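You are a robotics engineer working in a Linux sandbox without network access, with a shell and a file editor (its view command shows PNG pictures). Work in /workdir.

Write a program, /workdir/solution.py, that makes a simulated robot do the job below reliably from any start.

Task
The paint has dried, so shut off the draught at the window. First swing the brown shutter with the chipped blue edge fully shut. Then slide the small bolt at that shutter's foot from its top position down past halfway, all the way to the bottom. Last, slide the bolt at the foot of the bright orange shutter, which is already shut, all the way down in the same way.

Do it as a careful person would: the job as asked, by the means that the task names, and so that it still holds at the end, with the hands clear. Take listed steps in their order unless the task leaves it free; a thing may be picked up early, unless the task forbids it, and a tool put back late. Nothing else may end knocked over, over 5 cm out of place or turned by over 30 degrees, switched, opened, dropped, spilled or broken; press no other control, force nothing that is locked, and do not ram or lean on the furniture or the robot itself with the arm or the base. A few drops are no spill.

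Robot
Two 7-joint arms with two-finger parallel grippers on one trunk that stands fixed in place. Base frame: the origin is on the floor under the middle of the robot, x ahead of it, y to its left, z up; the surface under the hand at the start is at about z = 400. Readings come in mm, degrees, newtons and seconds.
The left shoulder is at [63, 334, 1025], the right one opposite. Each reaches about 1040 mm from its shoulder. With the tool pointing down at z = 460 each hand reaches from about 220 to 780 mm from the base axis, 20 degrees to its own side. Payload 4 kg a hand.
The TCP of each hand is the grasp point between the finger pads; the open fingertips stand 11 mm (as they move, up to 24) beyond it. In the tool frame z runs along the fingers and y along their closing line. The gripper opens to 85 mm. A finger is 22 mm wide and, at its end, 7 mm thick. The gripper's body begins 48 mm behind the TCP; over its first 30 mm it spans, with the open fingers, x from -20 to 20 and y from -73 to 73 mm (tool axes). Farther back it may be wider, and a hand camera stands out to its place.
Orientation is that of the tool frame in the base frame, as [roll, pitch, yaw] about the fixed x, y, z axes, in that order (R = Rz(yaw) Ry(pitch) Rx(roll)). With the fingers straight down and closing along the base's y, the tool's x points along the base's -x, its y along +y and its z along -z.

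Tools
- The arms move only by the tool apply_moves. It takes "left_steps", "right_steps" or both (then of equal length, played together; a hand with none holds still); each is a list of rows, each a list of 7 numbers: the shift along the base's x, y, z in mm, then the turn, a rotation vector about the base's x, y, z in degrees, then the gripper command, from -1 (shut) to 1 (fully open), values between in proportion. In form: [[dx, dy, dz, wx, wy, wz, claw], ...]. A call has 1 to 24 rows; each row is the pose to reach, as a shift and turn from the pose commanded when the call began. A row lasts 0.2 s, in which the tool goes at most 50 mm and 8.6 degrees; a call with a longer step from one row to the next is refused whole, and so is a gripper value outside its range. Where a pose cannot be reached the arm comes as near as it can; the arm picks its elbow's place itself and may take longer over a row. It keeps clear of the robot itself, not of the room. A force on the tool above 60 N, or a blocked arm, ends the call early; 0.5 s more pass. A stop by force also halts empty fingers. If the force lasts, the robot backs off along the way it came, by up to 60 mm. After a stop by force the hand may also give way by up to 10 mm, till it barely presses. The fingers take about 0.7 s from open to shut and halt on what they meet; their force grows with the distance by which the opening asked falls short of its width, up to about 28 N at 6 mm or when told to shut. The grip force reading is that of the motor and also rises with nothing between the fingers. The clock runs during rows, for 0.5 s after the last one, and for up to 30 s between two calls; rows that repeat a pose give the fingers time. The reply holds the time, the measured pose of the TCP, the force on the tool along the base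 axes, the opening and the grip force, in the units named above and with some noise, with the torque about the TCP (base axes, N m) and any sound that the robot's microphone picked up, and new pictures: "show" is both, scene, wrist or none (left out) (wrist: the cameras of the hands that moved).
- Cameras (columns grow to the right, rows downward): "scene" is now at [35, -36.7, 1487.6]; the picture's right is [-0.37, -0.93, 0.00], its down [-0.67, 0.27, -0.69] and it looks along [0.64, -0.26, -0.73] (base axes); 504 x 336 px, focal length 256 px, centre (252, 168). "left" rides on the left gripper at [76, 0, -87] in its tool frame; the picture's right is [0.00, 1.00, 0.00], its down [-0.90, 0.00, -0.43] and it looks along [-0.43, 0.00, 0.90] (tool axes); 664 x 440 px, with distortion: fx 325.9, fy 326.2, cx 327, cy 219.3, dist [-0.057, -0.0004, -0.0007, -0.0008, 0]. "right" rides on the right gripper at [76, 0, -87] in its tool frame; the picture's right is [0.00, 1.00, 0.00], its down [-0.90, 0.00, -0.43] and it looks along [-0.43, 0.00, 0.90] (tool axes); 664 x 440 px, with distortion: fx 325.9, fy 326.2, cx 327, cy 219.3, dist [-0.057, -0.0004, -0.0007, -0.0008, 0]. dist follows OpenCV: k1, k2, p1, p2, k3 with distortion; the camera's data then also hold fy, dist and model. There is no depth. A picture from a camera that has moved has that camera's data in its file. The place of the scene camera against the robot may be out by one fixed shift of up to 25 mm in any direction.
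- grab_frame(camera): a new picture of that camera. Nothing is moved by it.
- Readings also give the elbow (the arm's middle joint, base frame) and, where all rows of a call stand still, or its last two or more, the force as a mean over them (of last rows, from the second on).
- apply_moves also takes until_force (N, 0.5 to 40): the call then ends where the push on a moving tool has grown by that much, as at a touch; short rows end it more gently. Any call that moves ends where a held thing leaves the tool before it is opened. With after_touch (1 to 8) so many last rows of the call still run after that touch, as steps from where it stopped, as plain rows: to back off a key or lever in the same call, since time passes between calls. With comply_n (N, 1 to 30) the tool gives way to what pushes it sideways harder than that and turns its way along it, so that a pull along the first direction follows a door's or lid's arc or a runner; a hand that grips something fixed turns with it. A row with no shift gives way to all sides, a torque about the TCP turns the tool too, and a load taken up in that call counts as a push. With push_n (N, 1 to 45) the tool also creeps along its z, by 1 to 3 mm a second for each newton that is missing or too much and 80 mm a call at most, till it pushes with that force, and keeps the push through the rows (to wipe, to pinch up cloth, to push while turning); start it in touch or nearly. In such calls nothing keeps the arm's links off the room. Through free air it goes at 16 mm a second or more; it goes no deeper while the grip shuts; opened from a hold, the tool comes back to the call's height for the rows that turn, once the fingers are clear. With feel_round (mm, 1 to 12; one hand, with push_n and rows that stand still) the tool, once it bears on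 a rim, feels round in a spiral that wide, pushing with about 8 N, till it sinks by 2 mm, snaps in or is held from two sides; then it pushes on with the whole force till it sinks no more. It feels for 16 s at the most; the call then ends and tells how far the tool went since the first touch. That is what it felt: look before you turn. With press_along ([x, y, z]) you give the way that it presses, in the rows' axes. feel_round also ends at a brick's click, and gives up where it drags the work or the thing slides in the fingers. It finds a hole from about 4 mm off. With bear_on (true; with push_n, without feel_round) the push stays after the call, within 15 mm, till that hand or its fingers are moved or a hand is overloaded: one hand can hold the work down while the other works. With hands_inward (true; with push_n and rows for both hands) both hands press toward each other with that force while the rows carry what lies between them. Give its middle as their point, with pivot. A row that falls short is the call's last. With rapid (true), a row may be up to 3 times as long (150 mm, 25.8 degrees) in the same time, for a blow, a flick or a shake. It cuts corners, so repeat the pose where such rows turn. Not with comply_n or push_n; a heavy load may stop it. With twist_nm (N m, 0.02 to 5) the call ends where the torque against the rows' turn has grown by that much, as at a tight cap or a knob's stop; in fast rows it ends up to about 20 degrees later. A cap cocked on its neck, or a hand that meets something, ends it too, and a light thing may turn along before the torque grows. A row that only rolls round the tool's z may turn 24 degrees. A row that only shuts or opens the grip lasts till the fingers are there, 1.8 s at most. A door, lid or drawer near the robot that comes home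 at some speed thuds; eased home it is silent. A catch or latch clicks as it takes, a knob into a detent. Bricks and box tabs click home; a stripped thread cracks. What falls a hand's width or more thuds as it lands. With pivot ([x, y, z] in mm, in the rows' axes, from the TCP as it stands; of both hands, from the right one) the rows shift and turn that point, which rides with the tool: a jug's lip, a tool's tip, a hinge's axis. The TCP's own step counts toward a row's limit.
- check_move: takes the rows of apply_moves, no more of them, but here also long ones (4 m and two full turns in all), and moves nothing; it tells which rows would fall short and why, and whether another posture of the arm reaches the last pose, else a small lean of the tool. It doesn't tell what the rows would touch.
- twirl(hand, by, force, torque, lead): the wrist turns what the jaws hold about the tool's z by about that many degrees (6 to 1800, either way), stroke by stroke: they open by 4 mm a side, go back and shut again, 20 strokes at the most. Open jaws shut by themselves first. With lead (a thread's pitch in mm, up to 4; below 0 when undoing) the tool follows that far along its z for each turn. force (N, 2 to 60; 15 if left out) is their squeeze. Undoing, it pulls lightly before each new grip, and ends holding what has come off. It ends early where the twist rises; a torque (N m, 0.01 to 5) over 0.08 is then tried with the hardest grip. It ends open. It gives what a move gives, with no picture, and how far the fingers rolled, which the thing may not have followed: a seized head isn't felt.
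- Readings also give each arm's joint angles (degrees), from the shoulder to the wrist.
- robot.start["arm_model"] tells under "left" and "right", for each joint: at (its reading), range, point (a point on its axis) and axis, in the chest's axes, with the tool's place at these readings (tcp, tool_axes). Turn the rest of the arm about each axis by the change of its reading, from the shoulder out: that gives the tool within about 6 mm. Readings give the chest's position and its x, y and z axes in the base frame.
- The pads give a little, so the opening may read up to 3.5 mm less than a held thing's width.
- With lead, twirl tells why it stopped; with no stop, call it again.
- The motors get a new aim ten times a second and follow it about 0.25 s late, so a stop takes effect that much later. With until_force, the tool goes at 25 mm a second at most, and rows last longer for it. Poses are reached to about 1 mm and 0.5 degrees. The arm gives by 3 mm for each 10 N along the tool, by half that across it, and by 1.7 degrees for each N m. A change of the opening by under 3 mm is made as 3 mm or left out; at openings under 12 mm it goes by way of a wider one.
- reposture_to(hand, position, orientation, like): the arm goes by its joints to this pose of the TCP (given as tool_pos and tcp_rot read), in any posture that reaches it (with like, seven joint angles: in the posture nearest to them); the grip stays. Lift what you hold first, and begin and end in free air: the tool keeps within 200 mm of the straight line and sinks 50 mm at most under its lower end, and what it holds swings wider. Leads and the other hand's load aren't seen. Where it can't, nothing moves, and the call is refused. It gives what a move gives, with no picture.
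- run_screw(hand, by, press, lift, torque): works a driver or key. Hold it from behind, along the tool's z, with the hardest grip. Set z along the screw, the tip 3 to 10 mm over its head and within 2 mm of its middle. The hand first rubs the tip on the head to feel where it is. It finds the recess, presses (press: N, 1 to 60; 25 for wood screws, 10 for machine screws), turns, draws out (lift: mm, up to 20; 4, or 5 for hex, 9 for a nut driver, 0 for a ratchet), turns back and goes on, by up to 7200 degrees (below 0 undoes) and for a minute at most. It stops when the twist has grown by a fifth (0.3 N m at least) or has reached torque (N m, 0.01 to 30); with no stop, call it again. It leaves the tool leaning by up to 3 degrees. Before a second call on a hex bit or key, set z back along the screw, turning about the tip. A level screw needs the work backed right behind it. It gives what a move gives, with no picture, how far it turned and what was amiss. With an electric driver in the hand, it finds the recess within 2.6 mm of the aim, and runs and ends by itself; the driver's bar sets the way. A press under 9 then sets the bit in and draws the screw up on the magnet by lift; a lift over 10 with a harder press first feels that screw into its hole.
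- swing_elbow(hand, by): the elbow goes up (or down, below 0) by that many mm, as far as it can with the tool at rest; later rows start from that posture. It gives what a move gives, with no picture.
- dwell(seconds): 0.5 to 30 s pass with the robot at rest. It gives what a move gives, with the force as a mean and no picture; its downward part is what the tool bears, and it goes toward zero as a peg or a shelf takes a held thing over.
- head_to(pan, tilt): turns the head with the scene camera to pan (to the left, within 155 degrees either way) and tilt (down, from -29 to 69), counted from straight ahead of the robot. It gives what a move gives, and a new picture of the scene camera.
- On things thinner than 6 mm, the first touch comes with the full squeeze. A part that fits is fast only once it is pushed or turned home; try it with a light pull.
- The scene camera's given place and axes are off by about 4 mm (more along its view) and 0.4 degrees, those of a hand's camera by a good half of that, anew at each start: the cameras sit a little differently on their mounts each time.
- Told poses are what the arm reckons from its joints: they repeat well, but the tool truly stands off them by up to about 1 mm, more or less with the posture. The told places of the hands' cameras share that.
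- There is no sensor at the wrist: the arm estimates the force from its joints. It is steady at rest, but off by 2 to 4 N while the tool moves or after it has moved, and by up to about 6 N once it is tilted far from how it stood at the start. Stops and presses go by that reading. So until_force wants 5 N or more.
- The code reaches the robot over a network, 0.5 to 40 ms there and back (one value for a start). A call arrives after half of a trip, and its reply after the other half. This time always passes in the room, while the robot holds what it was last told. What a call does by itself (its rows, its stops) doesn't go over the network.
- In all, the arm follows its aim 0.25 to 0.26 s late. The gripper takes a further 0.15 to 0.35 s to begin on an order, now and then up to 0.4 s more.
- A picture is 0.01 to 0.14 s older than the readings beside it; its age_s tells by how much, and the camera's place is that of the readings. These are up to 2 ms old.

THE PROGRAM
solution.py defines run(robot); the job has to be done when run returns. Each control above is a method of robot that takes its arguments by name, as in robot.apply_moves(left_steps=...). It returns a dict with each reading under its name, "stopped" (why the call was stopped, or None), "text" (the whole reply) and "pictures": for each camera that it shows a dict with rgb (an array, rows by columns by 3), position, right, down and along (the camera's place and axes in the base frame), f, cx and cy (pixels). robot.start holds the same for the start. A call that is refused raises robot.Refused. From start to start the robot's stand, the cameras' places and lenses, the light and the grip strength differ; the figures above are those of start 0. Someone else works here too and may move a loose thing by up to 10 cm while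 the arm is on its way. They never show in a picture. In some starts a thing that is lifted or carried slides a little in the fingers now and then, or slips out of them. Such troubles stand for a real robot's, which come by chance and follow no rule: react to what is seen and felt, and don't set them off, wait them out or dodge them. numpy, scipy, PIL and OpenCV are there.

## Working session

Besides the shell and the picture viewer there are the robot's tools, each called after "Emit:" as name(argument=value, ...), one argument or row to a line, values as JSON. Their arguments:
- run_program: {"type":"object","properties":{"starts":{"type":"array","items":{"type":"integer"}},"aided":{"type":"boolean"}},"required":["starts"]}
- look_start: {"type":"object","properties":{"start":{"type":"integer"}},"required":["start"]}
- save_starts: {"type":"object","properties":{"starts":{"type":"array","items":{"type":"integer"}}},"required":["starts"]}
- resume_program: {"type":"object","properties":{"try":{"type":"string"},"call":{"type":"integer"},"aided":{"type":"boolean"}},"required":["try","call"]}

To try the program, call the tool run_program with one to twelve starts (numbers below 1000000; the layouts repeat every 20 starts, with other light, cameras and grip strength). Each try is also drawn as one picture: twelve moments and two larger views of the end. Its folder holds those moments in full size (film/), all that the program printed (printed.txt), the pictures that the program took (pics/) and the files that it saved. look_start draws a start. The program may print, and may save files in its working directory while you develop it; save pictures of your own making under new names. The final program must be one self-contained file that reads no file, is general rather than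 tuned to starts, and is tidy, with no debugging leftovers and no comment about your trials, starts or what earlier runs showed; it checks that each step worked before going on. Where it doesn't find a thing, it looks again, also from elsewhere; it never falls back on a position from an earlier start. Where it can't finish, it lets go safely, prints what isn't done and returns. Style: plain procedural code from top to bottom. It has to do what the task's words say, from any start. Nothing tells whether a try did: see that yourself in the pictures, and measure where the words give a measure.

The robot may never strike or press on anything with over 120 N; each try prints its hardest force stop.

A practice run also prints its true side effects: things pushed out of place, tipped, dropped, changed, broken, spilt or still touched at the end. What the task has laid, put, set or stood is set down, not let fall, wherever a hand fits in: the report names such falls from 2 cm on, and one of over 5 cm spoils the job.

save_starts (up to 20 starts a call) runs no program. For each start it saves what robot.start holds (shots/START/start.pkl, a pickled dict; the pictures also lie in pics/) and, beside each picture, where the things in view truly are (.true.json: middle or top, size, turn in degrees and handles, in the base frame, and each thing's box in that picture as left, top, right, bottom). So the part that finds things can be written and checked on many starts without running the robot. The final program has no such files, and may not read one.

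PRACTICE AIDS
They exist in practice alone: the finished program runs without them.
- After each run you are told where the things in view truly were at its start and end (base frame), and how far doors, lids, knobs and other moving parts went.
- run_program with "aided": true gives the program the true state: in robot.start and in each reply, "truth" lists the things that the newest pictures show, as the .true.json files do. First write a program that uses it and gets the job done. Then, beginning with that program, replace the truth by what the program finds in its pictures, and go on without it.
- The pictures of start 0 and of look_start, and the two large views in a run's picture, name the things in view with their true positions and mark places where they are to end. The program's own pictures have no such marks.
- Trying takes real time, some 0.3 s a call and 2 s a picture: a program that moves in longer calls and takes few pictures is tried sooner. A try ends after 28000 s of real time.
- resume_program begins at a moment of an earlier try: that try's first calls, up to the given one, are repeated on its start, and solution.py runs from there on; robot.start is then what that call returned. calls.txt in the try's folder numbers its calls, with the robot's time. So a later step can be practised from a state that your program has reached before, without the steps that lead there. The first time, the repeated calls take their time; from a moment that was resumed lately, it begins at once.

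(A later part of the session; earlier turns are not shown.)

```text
left_elbow: [110.0, 297.1, 1441.1]
right_tool_pos: [798.1, -357.3, 889.8]
right_tcp_rot: [179.7, 34.6, 173.1]
right_ft_force: [0.5, -1.7, 0.4]
right_moment: [0.05, -0.04, 0.28]
right_grip_width: 0.0
right_grip_force: 23.0
right_joint angles: [-159.7, -53.2, -133.1, 76.8, -62.4, 36.6, -141.5]
right_elbow: [373.1, -197.0, 1273.0]
right joints allow a turn about the tool's z of: [40.0, -340.0]
chest position: [0.0, -0.0, 1024.9]
chest axes: [[1.0, 0.0, 0.0], [0.0, 1.0, 0.0], [0.0, 0.0, 1.0]]
head pan, tilt: [-27.6, 33.8]
stopped in row 15 (right hand): the force on the tool changed by as much as was asked; the commanded pose now lies on the row's line, as far along as the tool got
right to [ 714.2 -327.5  900. ] at [ 714.  -327.8  899.9] rot err 0.7 F [0.9, -1.7, 0.8] J [-151.8, -43.1, -134.5, 96.1, -66.2, 26.3, -132.5] elb [308.9, -178.0, 1329.1] None
right to [ 712.5 -341.4  895. ] at [ 712.9 -341.4  895.4] rot err 0.3 F [0.6, -1.1, -0.2] J [-157.8, -40.5, -143.1, 99.6, -73.2, 19.0, -122.0] elb [309.1, -210.1, 1342.0] None
right to [ 700.9 -269.6  925. ] at [ 700.5 -270.4  924.9] rot err 0.1 F [0.8, -0.4, 0.3] J [-142.4, -40.3, -132.1, 98.7, -62.0, 22.5, -141.5] elb [269.0, -149.0, 1343.1] None
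right to [ 729.1 -202.4  895. ] at [ 730.2 -202.7  894.6] rot err 0.1 F [0.8, -1.0, 0.9] J [-136.6, -49.0, -129.7, 90.9, -60.1, 24.2, -153.7] elb [282.0, -97.9, 1297.0] None
right to [ 451.  -296.3 1050. ] at [ 450.2 -295.5 1050.6] rot err 0.3 F [2.3, -1.1, 1.2] J [-70.5, -22.8, -58.4, 123.0, -34.6, 37.4, -156.8] elb [-4.0, -175.1, 1411.0] None
left to [ 577.7   91.5 1000. ] at [577.7  91.6 999.5] rot err 0.1 F [-0.8, 0.9, 0.5] J [24.3, 19.9, -10.5, 102.8, 37.9, 30.7, 125.0] elb [192.0, 277.0, 1420.9] None
left to [761.9  73.7 895. ] at [762.4  73.4 895.6] rot err 0.2 F [-1.1, 0.6, 0.8] J [20.5, 46.6, -7.1, 77.6, 40.3, 24.0, 130.5] elb [348.1, 228.0, 1313.9] None
left to [750.3 145.5 925. ] at [749.6 145.  924.7] rot err 0.3 F [0.3, 0.8, 1.6] J [11.5, 40.4, -11.0, 85.1, 40.5, 21.7, 135.8] elb [327.2, 281.1, 1346.0] None
left to [778.4 212.7 895. ] at [778.2 213.7 894.5] rot err 0.1 F [0.5, 1.2, -0.6] J [1.2, 44.6, -15.2, 83.9, 41.1, 17.9, 142.7] elb [354.1, 330.0, 1326.0] None

start 5: the program ran to its end; ended at 32 s after 31 calls; force stops 0; side effects: none; picture: runs/008_start5/film.png
truly, at the start (base frame, mm): brown shutter middle [801.0, -209.0, 1291.0], turned to 14.3 degrees (shut 0.0, open 72.0); brown shutter foot bolt middle [712.0, -53.0, 803.0], slid to 0.0 (shut 25.0, open 0.0); orange shutter foot bolt middle [749.0, 390.0, 803.0], slid to 0.0 (shut 25.0, open 0.0)
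truly, at the end (base frame, mm): brown shutter middle [844.0, -199.0, 1291.0], turned to -0.0 degrees (shut 0.0, open 72.0); brown shutter foot bolt middle [797.0, -26.0, 803.0], slid to 0.0 (shut 25.0, open 0.0); orange shutter foot bolt middle [749.0, 390.0, 803.0], slid to 0.0 (shut 25.0, open 0.0); plaster chip middle [658.0, 465.0, 725.0], turned 57.0 degrees; plaster chip middle [638.0, 456.0, 725.0], turned 17.0 degrees; plaster chip middle [658.0, 465.0, 722.0], turned -13.0 degrees; plaster chip middle [636.0, 454.0, 722.0], turned -53.0 degrees; plaster chip middle [681.0, 448.0, 721.0], turned -12.0 degrees; plaster chip middle [659.0, 478.0, 722.0], turned -83.0 degrees; plaster chip middle [683.0, 467.0, 722.0], turned -83.0 degrees; plaster chip middle [636.0, 484.0, 722.0], turned -63.0 degrees; plaster chip middle [652.0, 504.0, 725.0], turned 87.0 degrees; plaster chip middle [677.0, 495.0, 722.0], turned 27.0 degrees; plaster chip middle [652.0, 504.0, 722.0], turned 17.0 degrees; plaster chip middle [701.0, 475.0, 721.0], turned 24.0 degrees; plaster chip middle [709.0, 456.0, 722.0], turned -73.0 degrees
truly, parts that move: brown shutter turns from 0 (shut) to 72 (open) degrees: 14.3 at the start, -0 to 14.3 on the way, -0 at the end; brown shutter foot bolt slides from 25 (shut) to 0 (open) mm: 0 at the start, 0 to 0 on the way, 0 at the end; orange shutter foot bolt slides from 25 (shut) to 0 (open) mm: 0 at the start, 0 to 0 on the way, 0 at the end; bristles turns from 0 (shut) to 28 (open) degrees: 0.2 at the start, 0.2 to 0.2 on the way, 0.2 at the end; orange shutter turns from 0 (shut) to 100 (open) degrees: 0 at the start, 0 to 0 on the way, 0 at the end
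 was asked; the commanded pose now lies on the row's line, as far along as the tool got
time: 19.0
left_tool_pos: [397.1, 194.7, 1109.9]
left_tcp_rot: [180.0, 38.3, -173.2]
left_ft_force: [-0.4, -0.3, 1.3]
left_moment: [0.15, 0.29, -0.04]
left_grip_width: 85.3
left_grip_force: 0.1
left_joint angles: [25.4, -12.2, -16.3, 117.0, 31.6, 52.3, 116.4]
left_elbow: [-20.1, 374.1, 1436.1]
right_tool_pos: [805.0, -101.6, 890.0]
right_tcp_rot: [179.8, 34.9, -173.7]
right_ft_force: [-2.8, 1.2, -0.8]
right_moment: [-0.49, -0.22, -0.15]
right_grip_width: 0.0
right_grip_force: 35.8
right_joint angles: [13.8, 52.0, -13.2, 66.1, 33.9, 31.9, 143.4]
right_elbow: [383.0, -257.0, 1285.0]
right joints allow a turn about the tool's z of: [360.0, -40.0]
chest position: [0.1, -0.2, 1025.0]
chest axes: [[1.0, 0.0, 0.0], [0.0, 1.0, 0.0], [0.0, 0.0, 1.0]]
head pan, tilt: [1.9, 34.7]
stopped in row 15 (right hand): the force on the tool changed by as much as was asked; the commanded pose now lies on the row's line, as far along as the tool got
right to [715.8 -91.  900. ] at [715.4 -89.9 900.3] rot err 0.3 F [0.4, 0.8, -1.1] J [20.5, 41.3, -6.6, 85.8, 37.9, 23.6, 131.2] elb [321.1, -237.9, 1342.0] None
right to [ 717.4 -104.9  895. ] at [ 717.4 -104.6  894.6] rot err 0.3 F [0.1, -0.2, -3.2] J [23.6, 40.5, 0.3, 90.8, 41.8, 15.5, 125.7] elb [312.1, -225.9, 1344.8] None
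right to [689.6 -37.6 925. ] at [690.8 -38.4 925.5] rot err 0.5 F [-0.3, 0.7, -2.8] J [31.0, 38.8, -0.9, 86.7, 40.5, 25.0, 122.5] elb [289.1, -199.0, 1352.9] None
right to [701.5  34.2 895. ] at [701.1  34.2 894.3] rot err 0.2 F [-0.9, 0.6, -2.7] J [38.0, 46.7, 1.7, 77.1, 38.6, 28.0, 119.2] elb [305.1, -145.9, 1313.0] None
right to [ 452.5 -121.  1050. ] at [ 453.6 -120.1 1050.2] rot err 0.6 F [1.8, 0.8, -1.6] J [37.1, 0.9, -3.6, 116.2, 32.3, 36.7, 124.3] elb [67.9, -331.0, 1446.0] None
left to [ 486.7  285.5 1000. ] at [486.4 286.1 999.7] rot err 0.2 F [0.7, -1.3, 0.4] J [15.8, 1.2, 1.9, 126.3, 31.2, 22.4, 133.9] elb [70.0, 333.0, 1445.0] None
left to [670.  310.4 895. ] at [671.  308.9 895. ] rot err 0.3 F [0.3, -1.4, -0.1] J [12.7, 32.1, 10.3, 108.7, 43.0, 2.9, 125.2] elb [280.2, 285.9, 1380.8] None
left to [642.2 377.7 925. ] at [641.2 378.1 925.9] rot err 0.5 F [-0.3, -1.3, -0.3] J [-6.4, 25.9, -3.5, 112.5, 46.6, 4.8, 132.1] elb [242.0, 356.0, 1402.9] None
left to [654.2 449.5 895. ] at [654.7 449.5 894.8] rot err 0.3 F [0.1, -0.5, -0.6] J [-22.9, 32.5, -12.7, 109.1, 50.4, 2.3, 138.1] elb [265.0, 422.0, 1381.0] None

start 17: the program ran to its end; ended at 39 s after 46 calls; force stops 0; side effects: none; picture: runs/008_start17/film.png
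truly, at the start (base frame, mm): brown shutter middle [782.0, 391.0, 1291.0], turned to 14.3 degrees (shut 0.0, open 72.0); brown shutter foot bolt middle [610.0, 443.0, 803.0], slid to 0.0 (shut 25.0, open 0.0); orange shutter foot bolt middle [332.0, 790.0, 803.0], slid to 0.0 (shut 25.0, open 0.0); orange shutter middle [471.0, 709.0, 1292.0], turned to 0.0 degrees (shut 0.0, open 100.0)
truly, at the end (base frame, mm): brown shutter middle [784.0, 394.0, 1291.0], turned to 13.3 degrees (shut 0.0, open 72.0); brown shutter foot bolt middle [613.0, 449.0, 803.0], slid to 0.0 (shut 25.0, open 0.0); orange shutter foot bolt middle [332.0, 790.0, 803.0], slid to 0.0 (shut 25.0, open 0.0); bristles middle [311.0, 687.0, 729.0], turned to 0.2 degrees (shut 0.0, open 28.0); wide paint brush middle [287.0, 569.0, 728.0], turned 78.0 degrees; plaster chip middle [444.0, 596.0, 722.0], turned 137.0 degrees; plaster chip middle [281.0, 784.0, 722.0], turned 40.0 degrees; plaster chip middle [467.0, 626.0, 726.0], turned 110.0 degrees; plaster chip middle [467.0, 625.0, 723.0], turned 40.0 degrees; plaster chip middle [456.0, 598.0, 722.0], turned 51.0 degrees; plaster chip middle [243.0, 785.0, 721.0], turned 31.0 degrees; plaster chip middle [474.0, 598.0, 722.0], turned 20.0 degrees; plaster chip middle [205.0, 760.0, 725.0], turned 60.0 degrees; plaster chip middle [205.0, 758.0, 722.0], turned -10.0 degrees; plaster chip middle [214.0, 781.0, 725.0], turned 100.0 degrees; plaster chip middle [273.0, 814.0, 721.0], turned -34.0 degrees
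truly, parts that move: brown shutter turns from 0 (shut) to 72 (open) degrees: 14.3 at the start, 13.2 to 14.3 on the way, 13.3 at the end; brown shutter foot bolt slides from 25 (shut) to 0 (open) mm: 0 at the start, 0 to 0 on the way, 0 at the end; orange shutter foot bolt slides from 25 (shut) to 0 (open) mm: 0 at the start, 0 to 0 on the way, 0 at the end; orange shutter turns from 0 (shut) to 100 (open) degrees: 0 at the start, 0 to 0 on the way, 0 at the end; bristles turns from 0 (shut) to 28 (open) degrees: 0.2 at the start, 0.2 to 0.2 on the way, 0.2 at the end
5.0, -51.8, 97.1, -167.8] elb [160.1, -69.0, 1113.0] None
time: 24.7
left_tool_pos: [376.0, 284.8, 1070.8]
left_tcp_rot: [-179.9, 36.2, -129.9]
left_ft_force: [-0.4, 1.6, -1.5]
left_moment: [-0.15, 0.04, -0.12]
left_grip_width: 0.0
left_grip_force: 20.5
left_joint angles: [-105.0, -77.5, -30.5, 115.0, -51.8, 97.1, -167.8]
left_elbow: [160.1, -69.0, 1113.0]
left hand out of reach, approached as far as the arm can: row 2 (row 2: the arm would meet the other arm; short by 3.0 mm and 0.0 degrees)
right_tool_pos: [370.1, 66.3, 1183.6]
right_tcp_rot: [180.0, 0.0, 180.0]
right_ft_force: [-0.9, -0.6, -0.7]
right_moment: [0.15, -0.21, -0.17]
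right_grip_width: 85.3
right_grip_force: 0.0
right_joint angles: [52.2, 29.2, 0.9, 42.0, -0.5, 108.8, 128.5]
right_elbow: [189.9, -171.0, 1392.0]
left joints allow a turn about the tool's z of: [0.0, 0.0]
chest position: [-0.0, 0.0, 1024.9]
chest axes: [[1.0, 0.0, 0.0], [0.0, 1.0, 0.0], [0.0, 0.0, 1.0]]
head pan, tilt: [32.8, 39.9]
left to [639.1 418.2 900. ] at [ 376.   284.9 1070.8] rot err 1.2 F [-0.4, 1.6, -1.5] J [-105.0, -77.5, -30.5, 115.0, -51.8, 97.1, -167.8] elb [160.1, -69.0, 1113.0] None
left to [649.8 409.2 895. ] at [ 376.   284.8 1070.8] rot err 1.8 F [-0.4, 1.6, -1.4] J [-105.0, -77.5, -30.5, 115.0, -51.8, 97.1, -167.8] elb [160.1, -69.0, 1113.0] None
left to [583.3 438.8 925. ] at [ 376.   284.9 1070.8] rot err 1.8 F [-0.5, 1.7, -1.7] J [-105.0, -77.5, -30.5, 115.0, -51.8, 97.1, -167.8] elb [160.1, -69.0, 1113.0] None
left to [542.4 499.1 895. ] at [541.9 500.4 895.1] rot err 0.6 F [-3.6, 1.5, -0.2] J [-141.0, -86.6, -66.3, 118.3, -94.6, 76.6, -148.9] elb [380.8, 59.0, 1044.0] None
left to [ 469.1  214.9 1050. ] at [501.9 338.8 981.9] rot err 1.5 F [-1.0, 2.2, -1.2] J [-134.9, -97.6, -28.4, 114.2, -82.1, 114.2, -163.1] elb [350.0, 31.1, 965.9] None
left to [ 213.6  532.9 1000. ] at [342.  447.3 991.7] rot err 0.7 F [-1.0, -0.4, -2.1] J [-140.0, -77.3, -25.8, 138.6, -62.0, 99.7, -119.1] elb [371.2, 60.9, 1114.9] None
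left to [329.2 677.4 895. ] at [330.3 656.6 903.5] rot err 0.3 F [-1.6, 0.2, -0.9] J [-175.4, -47.9, -85.8, 139.6, -100.6, 60.8, -80.6] elb [375.1, 293.1, 1302.1] None
left to [262.6 707.  925. ] at [330.4 656.6 903.6] rot err 0.3 F [-1.6, 0.2, -1.0] J [-175.3, -47.9, -85.7, 139.5, -100.5, 60.8, -80.6] elb [375.1, 293.1, 1302.1] None
left to [221.8 767.2 895. ] at [329.  657.  904.7] rot err 0.3 F [-1.1, 0.9, -0.9] J [-175.4, -48.7, -84.7, 139.5, -100.0, 62.1, -80.9] elb [378.0, 293.1, 1298.0] None

start 21: the program ran to its end; ended at 32 s after 31 calls; force stops 0; side effects: none; picture: runs/008_start21/film.png
truly, at the start (base frame, mm): brown shutter middle [716.0, -385.0, 1291.0], turned to 14.3 degrees (shut 0.0, open 72.0); brown shutter foot bolt middle [663.0, -213.0, 803.0], slid to 0.0 (shut 25.0, open 0.0); orange shutter foot bolt middle [795.0, 211.0, 803.0], slid to 0.0 (shut 25.0, open 0.0)
truly, at the end (base frame, mm): brown shutter middle [760.0, -385.0, 1291.0], turned to -0.0 degrees (shut 0.0, open 72.0); brown shutter foot bolt middle [752.0, -205.0, 803.0], slid to 0.0 (shut 25.0, open 0.0); orange shutter foot bolt middle [795.0, 211.0, 803.0], slid to 0.0 (shut 25.0, open 0.0); plaster chip middle [723.0, 304.0, 725.0], turned 44.0 degrees; plaster chip middle [701.0, 299.0, 725.0], turned 4.0 degrees; plaster chip middle [722.0, 304.0, 722.0], turned -26.0 degrees; plaster chip middle [699.0, 298.0, 722.0], turned -66.0 degrees; plaster chip middle [742.0, 282.0, 721.0], turned -25.0 degrees; plaster chip middle [726.0, 316.0, 722.0], turned -96.0 degrees; plaster chip middle [748.0, 300.0, 722.0], turned -96.0 degrees; plaster chip middle [705.0, 327.0, 722.0], turned -76.0 degrees; plaster chip middle [726.0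, 343.0, 725.0], turned 74.0 degrees; plaster chip middle [748.0, 329.0, 722.0], turned 14.0 degrees; plaster chip middle [770.0, 284.0, 722.0], turned -86.0 degrees; plaster chip middle [767.0, 304.0, 721.0], turned 12.0 degrees; plaster chip middle [725.0, 343.0, 722.0], turned 4.0 degrees
truly, parts that move: brown shutter turns from 0 (shut) to 72 (open) degrees: 14.3 at the start, -0 to 14.3 on the way, -0 at the end; brown shutter foot bolt slides from 25 (shut) to 0 (open) mm: 0 at the start, 0 to 0 on the way, 0 at the end; orange shutter foot bolt slides from 25 (shut) to 0 (open) mm: 0 at the start, 0 to 0 on the way, 0 at the end; bristles turns from 0 (shut) to 28 (open) degrees: 0.2 at the start, 0.2 to 0.2 on the way, 0.2 at the end; orange shutter turns from 0 (shut) to 100 (open) degrees: 0 at the start, 0 to 0 on the way, 0 at the end
the commanded pose now lies on the row's line, as far along as the tool got
time: 19.8
left_tool_pos: [409.8, 96.6, 1109.8]
left_tcp_rot: [-180.0, 38.1, 174.1]
left_ft_force: [-0.9, -0.2, 1.4]
left_moment: [0.13, 0.11, 0.02]
left_grip_width: 85.1
left_grip_force: 0.0
left_joint angles: [43.7, -4.4, -8.4, 111.1, 34.5, 50.5, 116.5]
left_elbow: [40.2, 356.9, 1444.0]
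right_tool_pos: [743.1, -280.1, 890.9]
right_tcp_rot: [-179.8, 34.7, 174.1]
right_ft_force: [-2.0, 1.5, -0.8]
right_moment: [-0.34, -0.13, 0.03]
right_grip_width: 0.0
right_grip_force: 11.2
right_joint angles: [12.4, 40.1, 7.9, 89.9, 10.4, 16.7, 157.0]
right_elbow: [326.1, -276.9, 1346.0]
right joints allow a turn about the tool's z of: [360.0, -60.0]
chest position: [0.0, 0.0, 1024.9]
chest axes: [[1.0, 0.0, 0.0], [0.0, 1.0, 0.0], [0.0, 0.0, 1.0]]
head pan, tilt: [-9.0, 41.7]
stopped in row 16 (right hand): the force on the tool changed by as much as was asked; the commanded pose now lies on the row's line, as far along as the tool got
right to [ 658.6 -251.5  900. ] at [ 658.2 -251.1  899.2] rot err 0.3 F [0.1, 1.6, -1.6] J [24.5, 31.9, 16.7, 106.6, 13.2, 9.2, 148.6] elb [266.0, -242.1, 1380.9] None
right to [ 657.1 -265.4  895. ] at [ 657.8 -266.1  894.9] rot err 0.3 F [2.3, -2.1, -1.7] J [24.4, 32.0, 18.7, 110.1, 14.2, 2.8, 148.3] elb [267.3, -241.9, 1380.0] None
right to [ 644.7 -193.7  925. ] at [ 644.5 -193.4  924.9] rot err 0.5 F [0.5, -0.8, -0.6] J [41.1, 30.7, 27.9, 106.7, 13.3, 11.6, 140.3] elb [228.0, -192.0, 1384.9] None
right to [ 672.  -126.2  895. ] at [ 672.3 -126.2  894.2] rot err 0.3 F [0.6, 0.4, 1.1] J [46.5, 39.5, 29.0, 98.3, 12.4, 13.6, 134.1] elb [249.9, -138.0, 1346.9] None
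right to [ 395.1 -223.3 1050. ] at [ 394.8 -223.6 1050.4] rot err 0.6 F [2.7, 0.4, -0.6] J [88.5, -17.2, 37.9, 127.6, 49.7, 54.9, 98.5] elb [63.9, -450.9, 1428.0] None
left to [ 517.2  166.  1000. ] at [ 517.   166.5 1000.1] rot err 0.3 F [-1.4, -0.5, 1.2] J [29.8, 8.5, 2.9, 118.1, 30.8, 23.1, 133.9] elb [116.9, 303.1, 1441.1] None
left to [701.6 150.2 895. ] at [701.3 150.  894.4] rot err 0.5 F [-1.4, -1.8, 0.7] J [21.4, 37.4, 3.1, 96.7, 34.5, 11.2, 134.5] elb [300.1, 242.0, 1358.9] None
left to [689.2 222.  925. ] at [689.2 222.8 925.9] rot err 0.4 F [-1.3, -1.0, 1.8] J [7.7, 31.4, -4.7, 102.0, 32.1, 9.8, 145.3] elb [278.0, 306.0, 1384.0] None
left to [716.5 289.4 895. ] at [717.3 288.2 894.8] rot err 0.3 F [-2.1, -1.4, 1.3] J [-6.1, 37.3, -12.6, 99.0, 34.8, 7.7, 151.9] elb [311.9, 362.1, 1360.1] None

start 24: the program ran to its end; ended at 33 s after 31 calls; force stops 0; side effects: none; picture: runs/008_start24/film.png
truly, at the start (base frame, mm): brown shutter middle [770.0, -462.0, 1291.0], turned to 14.3 degrees (shut 0.0, open 72.0); brown shutter foot bolt middle [719.0, -290.0, 803.0], slid to 0.0 (shut 25.0, open 0.0); orange shutter foot bolt middle [857.0, 133.0, 803.0], slid to 0.0 (shut 25.0, open 0.0)
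truly, at the end (base frame, mm): brown shutter middle [814.0, -462.0, 1291.0], turned to -0.0 degrees (shut 0.0, open 72.0); brown shutter foot bolt middle [808.0, -282.0, 803.0], slid to 0.0 (shut 25.0, open 0.0); orange shutter foot bolt middle [857.0, 133.0, 803.0], slid to 0.0 (shut 25.0, open 0.0); plaster chip middle [785.0, 227.0, 725.0], turned 43.0 degrees; plaster chip middle [763.0, 223.0, 725.0], turned 3.0 degrees; plaster chip middle [785.0, 227.0, 722.0], turned -27.0 degrees; plaster chip middle [761.0, 222.0, 722.0], turned -67.0 degrees; plaster chip middle [804.0, 205.0, 721.0], turned -26.0 degrees; plaster chip middle [789.0, 240.0, 722.0], turned -97.0 degrees; plaster chip middle [810.0, 223.0, 722.0], turned -97.0 degrees; plaster chip middle [768.0, 251.0, 722.0], turned -77.0 degrees; plaster chip middle [789.0, 266.0, 725.0], turned 73.0 degrees; plaster chip middle [810.0, 252.0, 722.0], turned 13.0 degrees; plaster chip middle [833.0, 206.0, 722.0], turned -87.0 degrees; plaster chip middle [829.0, 227.0, 721.0], turned 11.0 degrees; plaster chip middle [788.0, 267.0, 722.0], turned 3.0 degrees
truly, parts that move: brown shutter turns from 0 (shut) to 72 (open) degrees: 14.3 at the start, -0 to 14.3 on the way, -0 at the end; brown shutter foot bolt slides from 25 (shut) to 0 (open) mm: 0 at the start, 0 to 0 on the way, 0 at the end; orange shutter foot bolt slides from 25 (shut) to 0 (open) mm: 0 at the start, 0 to 0 on the way, 0 at the end; bristles turns from 0 (shut) to 28 (open) degrees: 0.2 at the start, 0.2 to 0.2 on the way, 0.2 at the end; orange shutter turns from 0 (shut) to 100 (open) degrees: 0 at the start, 0 to 0 on the way, 0 at the end
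se now lies on the row's line, as far along as the tool got
time: 19.6
left_tool_pos: [468.7, 23.4, 1110.2]
left_tcp_rot: [-179.9, 37.8, 173.2]
left_ft_force: [0.5, 0.6, 0.7]
left_moment: [-0.23, 0.16, 0.04]
left_grip_width: 85.2
left_grip_force: 0.1
left_joint angles: [45.2, 8.1, -7.7, 98.0, 35.6, 51.3, 117.2]
left_elbow: [105.0, 292.0, 1441.9]
right_tool_pos: [797.5, -357.5, 890.7]
right_tcp_rot: [179.6, 34.9, 172.9]
right_ft_force: [-3.0, 2.2, 0.8]
right_moment: [-0.29, -0.16, -0.11]
right_grip_width: 0.0
right_grip_force: 17.3
right_joint angles: [151.4, -55.5, 128.5, 79.5, 75.0, 40.6, 125.7]
right_elbow: [369.9, -481.1, 1267.1]
right joints allow a turn about the tool's z of: [340.0, -50.0]
chest position: [0.0, 0.0, 1024.6]
chest axes: [[1.0, 0.0, 0.0001], [0.0, 1.0, 0.0], [-0.0001, 0.0, 1.0]]
head pan, tilt: [-8.6, 32.4]
stopped in row 15 (right hand): the force on the tool changed by as much as was asked; the commanded pose now lies on the row's line, as far along as the tool got
right to [ 714.2 -327.5  900. ] at [ 714.4 -328.7  899.1] rot err 0.8 F [1.1, 1.4, -0.8] J [150.5, -45.0, 131.4, 98.5, 82.4, 34.8, 108.0] elb [324.1, -461.0, 1325.8] None
right to [ 712.5 -341.4  895. ] at [ 713.  -340.8  894.6] rot err 0.3 F [-2.3, 1.5, -2.1] J [149.7, -44.3, 133.7, 101.4, 89.4, 31.2, 100.8] elb [319.1, -463.0, 1329.1] None
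right to [ 700.9 -269.6  925. ] at [ 700.6 -270.8  925.3] rot err 0.4 F [-2.0, 0.7, -0.5] J [157.2, -41.1, 131.3, 100.6, 84.1, 38.3, 98.8] elb [318.0, -421.0, 1345.1] None
right to [ 729.1 -202.4  895. ] at [ 729.6 -201.3  894.5] rot err 0.1 F [-2.1, 2.4, -1.5] J [168.2, -48.0, 134.2, 93.3, 87.7, 42.6, 93.2] elb [366.1, -376.9, 1310.0] None
right to [ 451.  -296.3 1050. ] at [ 450. -296. 1050.] rot err 0.4 F [-1.1, 2.2, -2.4] J [83.2, -19.4, 52.2, 125.9, 51.1, 46.4, 114.6] elb [52.0, -464.9, 1422.8] None
left to [ 577.7   91.5 1000. ] at [577.9  91.6 999.4] rot err 0.2 F [-0.2, 0.6, 1.5] J [29.1, 19.5, -4.0, 103.0, 33.2, 29.3, 129.0] elb [185.0, 267.1, 1422.0] None
left to [761.9  73.7 895. ] at [761.6  74.3 894.8] rot err 0.4 F [0.4, -0.5, 1.3] J [23.3, 46.3, -2.3, 78.2, 35.1, 22.5, 133.6] elb [341.0, 215.1, 1315.9] None
left to [750.3 145.5 925. ] at [749.9 144.1 926.1] rot err 0.4 F [1.3, 0.1, 2.6] J [12.4, 40.2, -9.0, 84.6, 34.6, 21.3, 141.1] elb [325.1, 277.1, 1347.0] None
left to [778.4 212.7 895. ] at [779.1 212.3 895.2] rot err 0.3 F [0.9, -0.2, 0.9] J [2.8, 44.3, -12.5, 83.9, 36.0, 16.9, 146.8] elb [353.0, 320.9, 1327.1] None

start 37: the program ran to its end; ended at 42 s after 45 calls; force stops 0; side effects: none; picture: runs/008_start37/film.png
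truly, at the start (base frame, mm): brown shutter middle [782.0, 391.0, 1291.0], turned to 14.3 degrees (shut 0.0, open 72.0); brown shutter foot bolt middle [610.0, 443.0, 803.0], slid to 0.0 (shut 25.0, open 0.0); orange shutter foot bolt middle [332.0, 790.0, 803.0], slid to 0.0 (shut 25.0, open 0.0); orange shutter middle [471.0, 709.0, 1292.0], turned to 0.0 degrees (shut 0.0, open 100.0)
truly, at the end (base frame, mm): brown shutter middle [786.0, 398.0, 1291.0], turned to 11.8 degrees (shut 0.0, open 72.0); brown shutter foot bolt middle [617.0, 458.0, 803.0], slid to 0.0 (shut 25.0, open 0.0); orange shutter foot bolt middle [332.0, 790.0, 803.0], slid to 0.0 (shut 25.0, open 0.0); bristles middle [311.0, 687.0, 729.0], turned to 0.2 degrees (shut 0.0, open 28.0); wide paint brush middle [287.0, 569.0, 728.0], turned 78.0 degrees; plaster chip middle [281.0, 784.0, 722.0], turned 40.0 degrees; plaster chip middle [444.0, 596.0, 722.0], turned 137.0 degrees; plaster chip middle [205.0, 760.0, 725.0], turned 60.0 degrees; plaster chip middle [243.0, 785.0, 721.0], turned 31.0 degrees; plaster chip middle [205.0, 758.0, 722.0], turned -10.0 degrees; plaster chip middle [467.0, 626.0, 726.0], turned 110.0 degrees; plaster chip middle [456.0, 598.0, 722.0], turned 51.0 degrees; plaster chip middle [214.0, 781.0, 725.0], turned 100.0 degrees; plaster chip middle [467.0, 625.0, 723.0], turned 40.0 degrees; plaster chip middle [214.0, 781.0, 722.0], turned 30.0 degrees; plaster chip middle [257.0, 809.0, 722.0], turned -30.0 degrees
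truly, parts that move: brown shutter turns from 0 (shut) to 72 (open) degrees: 14.3 at the start, 11.8 to 14.3 on the way, 11.8 at the end; brown shutter foot bolt slides from 25 (shut) to 0 (open) mm: 0 at the start, 0 to 0 on the way, 0 at the end; orange shutter foot bolt slides from 25 (shut) to 0 (open) mm: 0 at the start, 0 to 0 on the way, 0 at the end; orange shutter turns from 0 (shut) to 100 (open) degrees: 0 at the start, 0 to 0 on the way, 0 at the end; bristles turns from 0 (shut) to 28 (open) degrees: 0.2 at the start, 0.2 to 0.2 on the way, 0.2 at the end
7.9, -88.2, -26.4, 103.4, -67.4, 114.6, -175.3] elb [250.9, -45.0, 1035.0] None
time: 26.7
left_tool_pos: [453.8, 230.5, 1051.6]
left_tcp_rot: [-179.9, 35.3, -129.7]
left_ft_force: [0.2, 2.4, 0.4]
left_moment: [-0.33, -0.01, 0.05]
left_grip_width: 0.0
left_grip_force: 20.1
left_joint angles: [-117.9, -88.2, -26.4, 103.4, -67.4, 114.6, -175.3]
left_elbow: [250.9, -45.0, 1035.0]
left hand out of reach, approached as far as the arm can: row 2 (row 2: the arm would meet the other arm; short by 3.0 mm and 0.0 degrees)
right_tool_pos: [458.8, 29.9, 1183.1]
right_tcp_rot: [180.0, -0.1, -180.0]
right_ft_force: [1.9, 0.5, 1.1]
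right_moment: [-0.09, 0.09, 0.05]
right_grip_width: 85.2
right_grip_force: 0.1
right_joint angles: [41.0, 36.8, -3.3, 28.8, 2.1, 114.5, 137.3]
right_elbow: [252.8, -168.8, 1361.9]
left joints allow a turn about the tool's z of: [0.0, 0.0]
chest position: [-0.0, 0.0, 1024.8]
chest axes: [[1.0, 0.0, 0.0], [0.0, 1.0, 0.0], [0.0, 0.0, 1.0]]
head pan, tilt: [32.7, 44.3]
left to [639.1 418.2 900. ] at [ 453.8  230.5 1051.6] rot err 0.3 F [0.2, 2.3, 0.3] J [-117.9, -88.2, -26.4, 103.4, -67.4, 114.6, -175.3] elb [250.9, -45.0, 1035.0] None
left to [649.8 409.2 895. ] at [ 454.5  230.7 1050.8] rot err 2.6 F [-0.1, 0.3, 1.5] J [-117.9, -88.3, -26.5, 103.2, -67.4, 114.5, -175.4] elb [252.1, -44.2, 1035.0] None
left to [583.3 438.8 925. ] at [583.1 439.4 924.6] rot err 0.5 F [2.6, 2.2, 0.2] J [-139.8, -94.3, -52.8, 108.9, -93.0, 90.7, -164.0] elb [375.0, 53.0, 988.1] None
left to [542.4 499.1 895. ] at [542.9 497.7 895.5] rot err 0.4 F [1.6, 2.3, 0.6] J [-144.8, -95.7, -56.5, 119.1, -99.1, 89.4, -150.2] elb [397.0, 83.2, 977.9] None
left to [ 469.1  214.9 1050. ] at [ 475.2  240.8 1036.1] rot err 0.3 F [1.2, 1.2, 0.5] J [-122.0, -90.8, -26.2, 103.5, -71.9, 116.1, -175.0] elb [277.9, -30.2, 1016.0] None
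left to [ 213.6  532.9 1000. ] at [212.8 533.3 999. ] rot err 0.3 F [0.8, 2.2, 2.0] J [-130.4, -37.8, -23.5, 145.0, -52.1, 61.2, -98.0] elb [224.1, 129.0, 1355.9] None
left to [329.2 677.4 895. ] at [311.9 653.6 912.7] rot err 0.9 F [-0.5, 2.2, 1.0] J [-175.4, -38.6, -88.8, 140.3, -98.0, 51.6, -77.6] elb [325.0, 297.1, 1350.0] None
left to [262.6 707.  925. ] at [311.7 654.1 914.1] rot err 0.7 F [0.7, 2.6, 0.0] J [-175.3, -39.0, -88.0, 140.3, -97.7, 52.6, -77.7] elb [328.2, 296.9, 1347.9] None
left to [221.8 767.2 895. ] at [311.5 654.  913.9] rot err 0.8 F [0.7, 2.6, 0.0] J [-175.4, -39.0, -88.0, 140.3, -97.7, 52.5, -77.7] elb [328.2, 296.9, 1347.9] None

start 57: the program ran to its end; ended at 39 s after 45 calls; force stops 0; side effects: none; picture: runs/008_start57/film.png
truly, at the start (base frame, mm): brown shutter middle [782.0, 391.0, 1291.0], turned to 14.3 degrees (shut 0.0, open 72.0); brown shutter foot bolt middle [610.0, 443.0, 803.0], slid to 0.0 (shut 25.0, open 0.0); orange shutter foot bolt middle [332.0, 790.0, 803.0], slid to 0.0 (shut 25.0, open 0.0); orange shutter middle [471.0, 709.0, 1292.0], turned to 0.0 degrees (shut 0.0, open 100.0)
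truly, at the end (base frame, mm): brown shutter middle [786.0, 398.0, 1291.0], turned to 11.7 degrees (shut 0.0, open 72.0); brown shutter foot bolt middle [617.0, 458.0, 803.0], slid to 0.0 (shut 25.0, open 0.0); orange shutter foot bolt middle [332.0, 790.0, 803.0], slid to 0.0 (shut 25.0, open 0.0); bristles middle [311.0, 687.0, 729.0], turned to 0.2 degrees (shut 0.0, open 28.0); wide paint brush middle [287.0, 569.0, 728.0], turned 78.0 degrees; plaster chip middle [281.0, 784.0, 722.0], turned 40.0 degrees; plaster chip middle [205.0, 760.0, 725.0], turned 60.0 degrees; plaster chip middle [205.0, 758.0, 722.0], turned -10.0 degrees; plaster chip middle [243.0, 785.0, 721.0], turned 31.0 degrees; plaster chip middle [444.0, 596.0, 722.0], turned 137.0 degrees; plaster chip middle [214.0, 781.0, 725.0], turned 100.0 degrees; plaster chip middle [467.0, 626.0, 726.0], turned 110.0 degrees; plaster chip middle [214.0, 781.0, 722.0], turned 30.0 degrees; plaster chip middle [456.0, 598.0, 722.0], turned 51.0 degrees; plaster chip middle [467.0, 625.0, 723.0], turned 40.0 degrees; plaster chip middle [257.0, 809.0, 722.0], turned -30.0 degrees
truly, parts that move: brown shutter turns from 0 (shut) to 72 (open) degrees: 14.3 at the start, 11.7 to 14.3 on the way, 11.7 at the end; brown shutter foot bolt slides from 25 (shut) to 0 (open) mm: 0 at the start, 0 to 0 on the way, 0 at the end; orange shutter foot bolt slides from 25 (shut) to 0 (open) mm: 0 at the start, 0 to 0 on the way, 0 at the end; orange shutter turns from 0 (shut) to 100 (open) degrees: 0 at the start, 0 to 0 on the way, 0 at the end; bristles turns from 0 (shut) to 28 (open) degrees: 0.2 at the start, 0.2 to 0.2 on the way, 0.2 at the end
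7, -62.1, 106.8, -175.2] elb [211.9, -60.1, 1063.0] None
time: 24.0
left_tool_pos: [437.2, 241.3, 1056.3]
left_tcp_rot: [179.5, 35.6, -130.3]
left_ft_force: [-2.9, -0.7, 0.1]
left_moment: [0.09, -0.32, -0.05]
left_grip_width: 0.0
left_grip_force: 28.7
left_joint angles: [-112.2, -84.4, -31.5, 105.7, -62.1, 106.8, -175.2]
left_elbow: [211.9, -60.1, 1063.0]
left hand out of reach, approached as far as the arm can: row 2 (row 2: the arm would meet the other arm; short by 3.0 mm and 0.0 degrees)
right_tool_pos: [455.3, 53.5, 1182.7]
right_tcp_rot: [179.9, 0.1, -180.0]
right_ft_force: [0.3, 0.0, 0.0]
right_moment: [0.33, -0.17, 0.03]
right_grip_width: 85.2
right_grip_force: 0.0
right_joint angles: [43.9, 40.2, -0.3, 22.1, 0.2, 117.5, 136.0]
right_elbow: [259.1, -146.0, 1346.1]
left joints allow a turn about the tool's z of: [0.0, 0.0]
chest position: [-0.0, -0.0, 1024.7]
chest axes: [[1.0, 0.0, 0.0], [0.0, 1.0, 0.0], [0.0, 0.0, 1.0]]
head pan, tilt: [40.4, 49.2]
left to [639.1 418.2 900. ] at [ 437.2  241.3 1056.3] rot err 0.7 F [-2.8, -0.7, 0.1] J [-112.2, -84.4, -31.5, 105.7, -62.1, 106.8, -175.2] elb [211.9, -60.1, 1063.0] None
left to [649.8 409.2 895. ] at [ 437.2  241.3 1056.3] rot err 2.4 F [-2.7, -0.7, 0.2] J [-112.2, -84.4, -31.5, 105.7, -62.1, 106.8, -175.2] elb [211.9, -60.1, 1063.0] None
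left to [583.3 438.8 925. ] at [583.9 438.2 925.4] rot err 0.4 F [-2.0, -1.0, -1.0] J [-139.0, -93.4, -54.0, 109.1, -92.5, 89.0, -164.1] elb [370.8, 48.1, 995.1] None
left to [542.4 499.1 895. ] at [542.6 499.9 894.8] rot err 0.4 F [-2.4, -0.2, -0.2] J [-144.7, -94.7, -57.7, 119.0, -98.8, 88.2, -149.6] elb [397.0, 81.0, 985.0] None
left to [ 469.1  214.9 1050. ] at [ 480.   256.4 1027.2] rot err 0.5 F [-1.4, -0.3, -1.4] J [-119.4, -89.1, -32.4, 105.4, -70.6, 108.8, -175.2] elb [261.1, -40.1, 1027.9] None
left to [ 213.6  532.9 1000. ] at [213.9 533.2 999.5] rot err 0.3 F [-1.4, -0.8, -0.9] J [-130.3, -37.7, -23.8, 144.8, -52.1, 61.1, -98.4] elb [222.9, 128.0, 1355.9] None
left to [329.2 677.4 895. ] at [310.1 653.  912.7] rot err 0.8 F [-2.0, -0.8, -0.4] J [-175.3, -38.6, -88.5, 140.8, -98.4, 51.8, -77.1] elb [326.0, 296.9, 1350.0] None
left to [262.6 707.  925. ] at [310.  652.9 913.9] rot err 0.8 F [-1.6, -0.6, -0.3] J [-175.2, -38.4, -88.3, 140.7, -98.1, 51.7, -77.2] elb [325.1, 296.0, 1350.0] None
left to [221.8 767.2 895. ] at [309.4 654.  913.9] rot err 0.8 F [-1.5, -0.7, 0.1] J [-175.5, -38.4, -88.4, 140.7, -98.1, 51.8, -77.1] elb [325.1, 297.0, 1351.0] None

start 42: the program ran to its end; ended at 34 s after 31 calls; force stops 0; side effects: none; picture: runs/008_start42/film.png
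truly, at the start (base frame, mm): brown shutter middle [772.0, -274.0, 1291.0], turned to 14.3 degrees (shut 0.0, open 72.0); brown shutter foot bolt middle [691.0, -114.0, 803.0], slid to 0.0 (shut 25.0, open 0.0); orange shutter foot bolt middle [752.0, 327.0, 803.0], slid to 0.0 (shut 25.0, open 0.0)
truly, at the end (base frame, mm): brown shutter middle [815.0, -266.0, 1291.0], turned to -0.0 degrees (shut 0.0, open 72.0); brown shutter foot bolt middle [777.0, -91.0, 803.0], slid to 0.0 (shut 25.0, open 0.0); orange shutter foot bolt middle [752.0, 327.0, 803.0], slid to 0.0 (shut 25.0, open 0.0); plaster chip middle [665.0, 407.0, 725.0], turned 54.0 degrees; plaster chip middle [644.0, 398.0, 725.0], turned 14.0 degrees; plaster chip middle [664.0, 406.0, 722.0], turned -16.0 degrees; plaster chip middle [642.0, 397.0, 722.0], turned -56.0 degrees; plaster chip middle [687.0, 388.0, 721.0], turned -15.0 degrees; plaster chip middle [666.0, 419.0, 722.0], turned -86.0 degrees; plaster chip middle [690.0, 407.0, 722.0], turned -86.0 degrees; plaster chip middle [643.0, 427.0, 722.0], turned -66.0 degrees; plaster chip middle [661.0, 446.0, 725.0], turned 84.0 degrees; plaster chip middle [685.0, 435.0, 722.0], turned 24.0 degrees; plaster chip middle [660.0, 446.0, 722.0], turned 14.0 degrees; plaster chip middle [708.0, 414.0, 721.0], turned 21.0 degrees; plaster chip middle [715.0, 394.0, 722.0], turned -76.0 degrees
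truly, parts that move: brown shutter turns from 0 (shut) to 72 (open) degrees: 14.3 at the start, -0 to 14.3 on the way, -0 at the end; brown shutter foot bolt slides from 25 (shut) to 0 (open) mm: 0 at the start, 0 to 0 on the way, 0 at the end; orange shutter foot bolt slides from 25 (shut) to 0 (open) mm: 0 at the start, 0 to 0 on the way, 0 at the end; bristles turns from 0 (shut) to 28 (open) degrees: 0.2 at the start, 0.2 to 0.2 on the way, 0.2 at the end; orange shutter turns from 0 (shut) to 100 (open) degrees: 0 at the start, 0 to 0 on the way, 0 at the end
row's line, as far along as the tool got
time: 21.4
left_tool_pos: [389.1, 151.1, 1110.2]
left_tcp_rot: [-179.9, 38.1, -176.5]
left_ft_force: [-0.5, -0.1, -1.1]
left_moment: [-0.15, -0.06, -0.01]
left_grip_width: 85.1
left_grip_force: 0.1
left_joint angles: [37.9, -9.1, -13.0, 114.7, 35.0, 55.4, 109.9]
left_elbow: [10.2, 376.0, 1440.2]
right_tool_pos: [781.2, -165.7, 890.6]
right_tcp_rot: [-180.0, 34.9, -176.4]
right_ft_force: [-2.6, 1.2, 1.0]
right_moment: [-0.23, -0.33, -0.25]
right_grip_width: 0.0
right_grip_force: 23.7
right_joint angles: [-141.6, -55.0, -128.9, 76.2, -61.7, 36.9, -148.8]
right_elbow: [322.9, -102.0, 1262.0]
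right joints allow a turn about the tool's z of: [30.0, -360.0]
chest position: [0.1, 0.1, 1024.9]
chest axes: [[1.0, 0.0, 0.0], [0.0, 1.0, 0.0], [0.0, 0.0, 1.0]]
head pan, tilt: [2.7, 44.0]
stopped in row 15 (right hand): the force on the tool changed by as much as was asked; the commanded pose now lies on the row's line, as far along as the tool got
right to [ 693.2 -151.4  900. ] at [ 692.7 -151.2  899.7] rot err 0.3 F [0.0, 0.5, 0.0] J [-132.2, -46.0, -128.8, 94.2, -64.2, 28.5, -142.9] elb [254.1, -92.1, 1313.1] None
right to [ 694.  -165.4  895. ] at [ 694.9 -165.3  895. ] rot err 0.1 F [-0.5, 1.0, 0.1] J [-136.7, -43.2, -136.5, 98.2, -69.9, 20.0, -133.3] elb [261.2, -118.0, 1329.0] None
right to [669.9 -96.7 925. ] at [669.6 -97.5 924.7] rot err 0.3 F [-0.6, -0.2, -0.2] J [-121.9, -45.0, -124.6, 95.4, -59.4, 26.0, -153.2] elb [206.0, -66.0, 1319.0] None
right to [685.6 -25.7 895. ] at [686.6 -25.5 895.6] rot err 0.3 F [-1.3, 0.6, 0.7] J [-118.3, -54.3, -122.2, 85.6, -57.8, 30.2, -165.3] elb [210.1, -18.9, 1265.9] None
right to [ 428.7 -167.3 1050. ] at [ 427.5 -166.6 1049.3] rot err 0.6 F [-1.3, 0.8, -0.9] J [-64.9, -34.3, -63.2, 120.7, -45.0, 45.1, -155.9] elb [-51.0, -115.1, 1368.8] None
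left to [ 484.5  236.7 1000. ] at [ 484.1  237.2 1000.4] rot err 0.3 F [0.3, -1.5, -0.7] J [26.0, 2.4, 3.3, 125.1, 37.3, 24.9, 123.3] elb [79.0, 326.9, 1445.1] None
left to [669.  251.8 895. ] at [669.3 252.1 894.1] rot err 0.2 F [-0.2, 1.0, -1.4] J [19.3, 32.7, 10.7, 107.6, 46.8, 5.2, 118.9] elb [277.2, 260.0, 1377.9] None
left to [644.8 320.5 925. ] at [644.3 320.2 926.4] rot err 0.1 F [0.6, -0.6, -0.6] J [0.8, 26.0, -2.7, 111.9, 48.5, 6.5, 127.3] elb [244.1, 333.0, 1403.1] None
left to [660.6 391.6 895. ] at [661.1 390.5 894.2] rot err 0.4 F [0.3, -0.4, -1.3] J [-12.1, 31.7, -6.8, 110.1, 52.4, 0.9, 132.2] elb [274.0, 381.2, 1383.0] None

start 1009: the program ran to its end; ended at 35 s after 31 calls; force stops 0; side effects: none; picture: runs/008_start1009/film.png
truly, at the start (base frame, mm): brown shutter middle [779.0, -220.0, 1291.0], turned to 14.3 degrees (shut 0.0, open 72.0); brown shutter foot bolt middle [690.0, -64.0, 803.0], slid to 0.0 (shut 25.0, open 0.0); orange shutter foot bolt middle [727.0, 379.0, 803.0], slid to 0.0 (shut 25.0, open 0.0); orange shutter middle [772.0, 225.0, 1292.0], turned to 0.0 degrees (shut 0.0, open 100.0)
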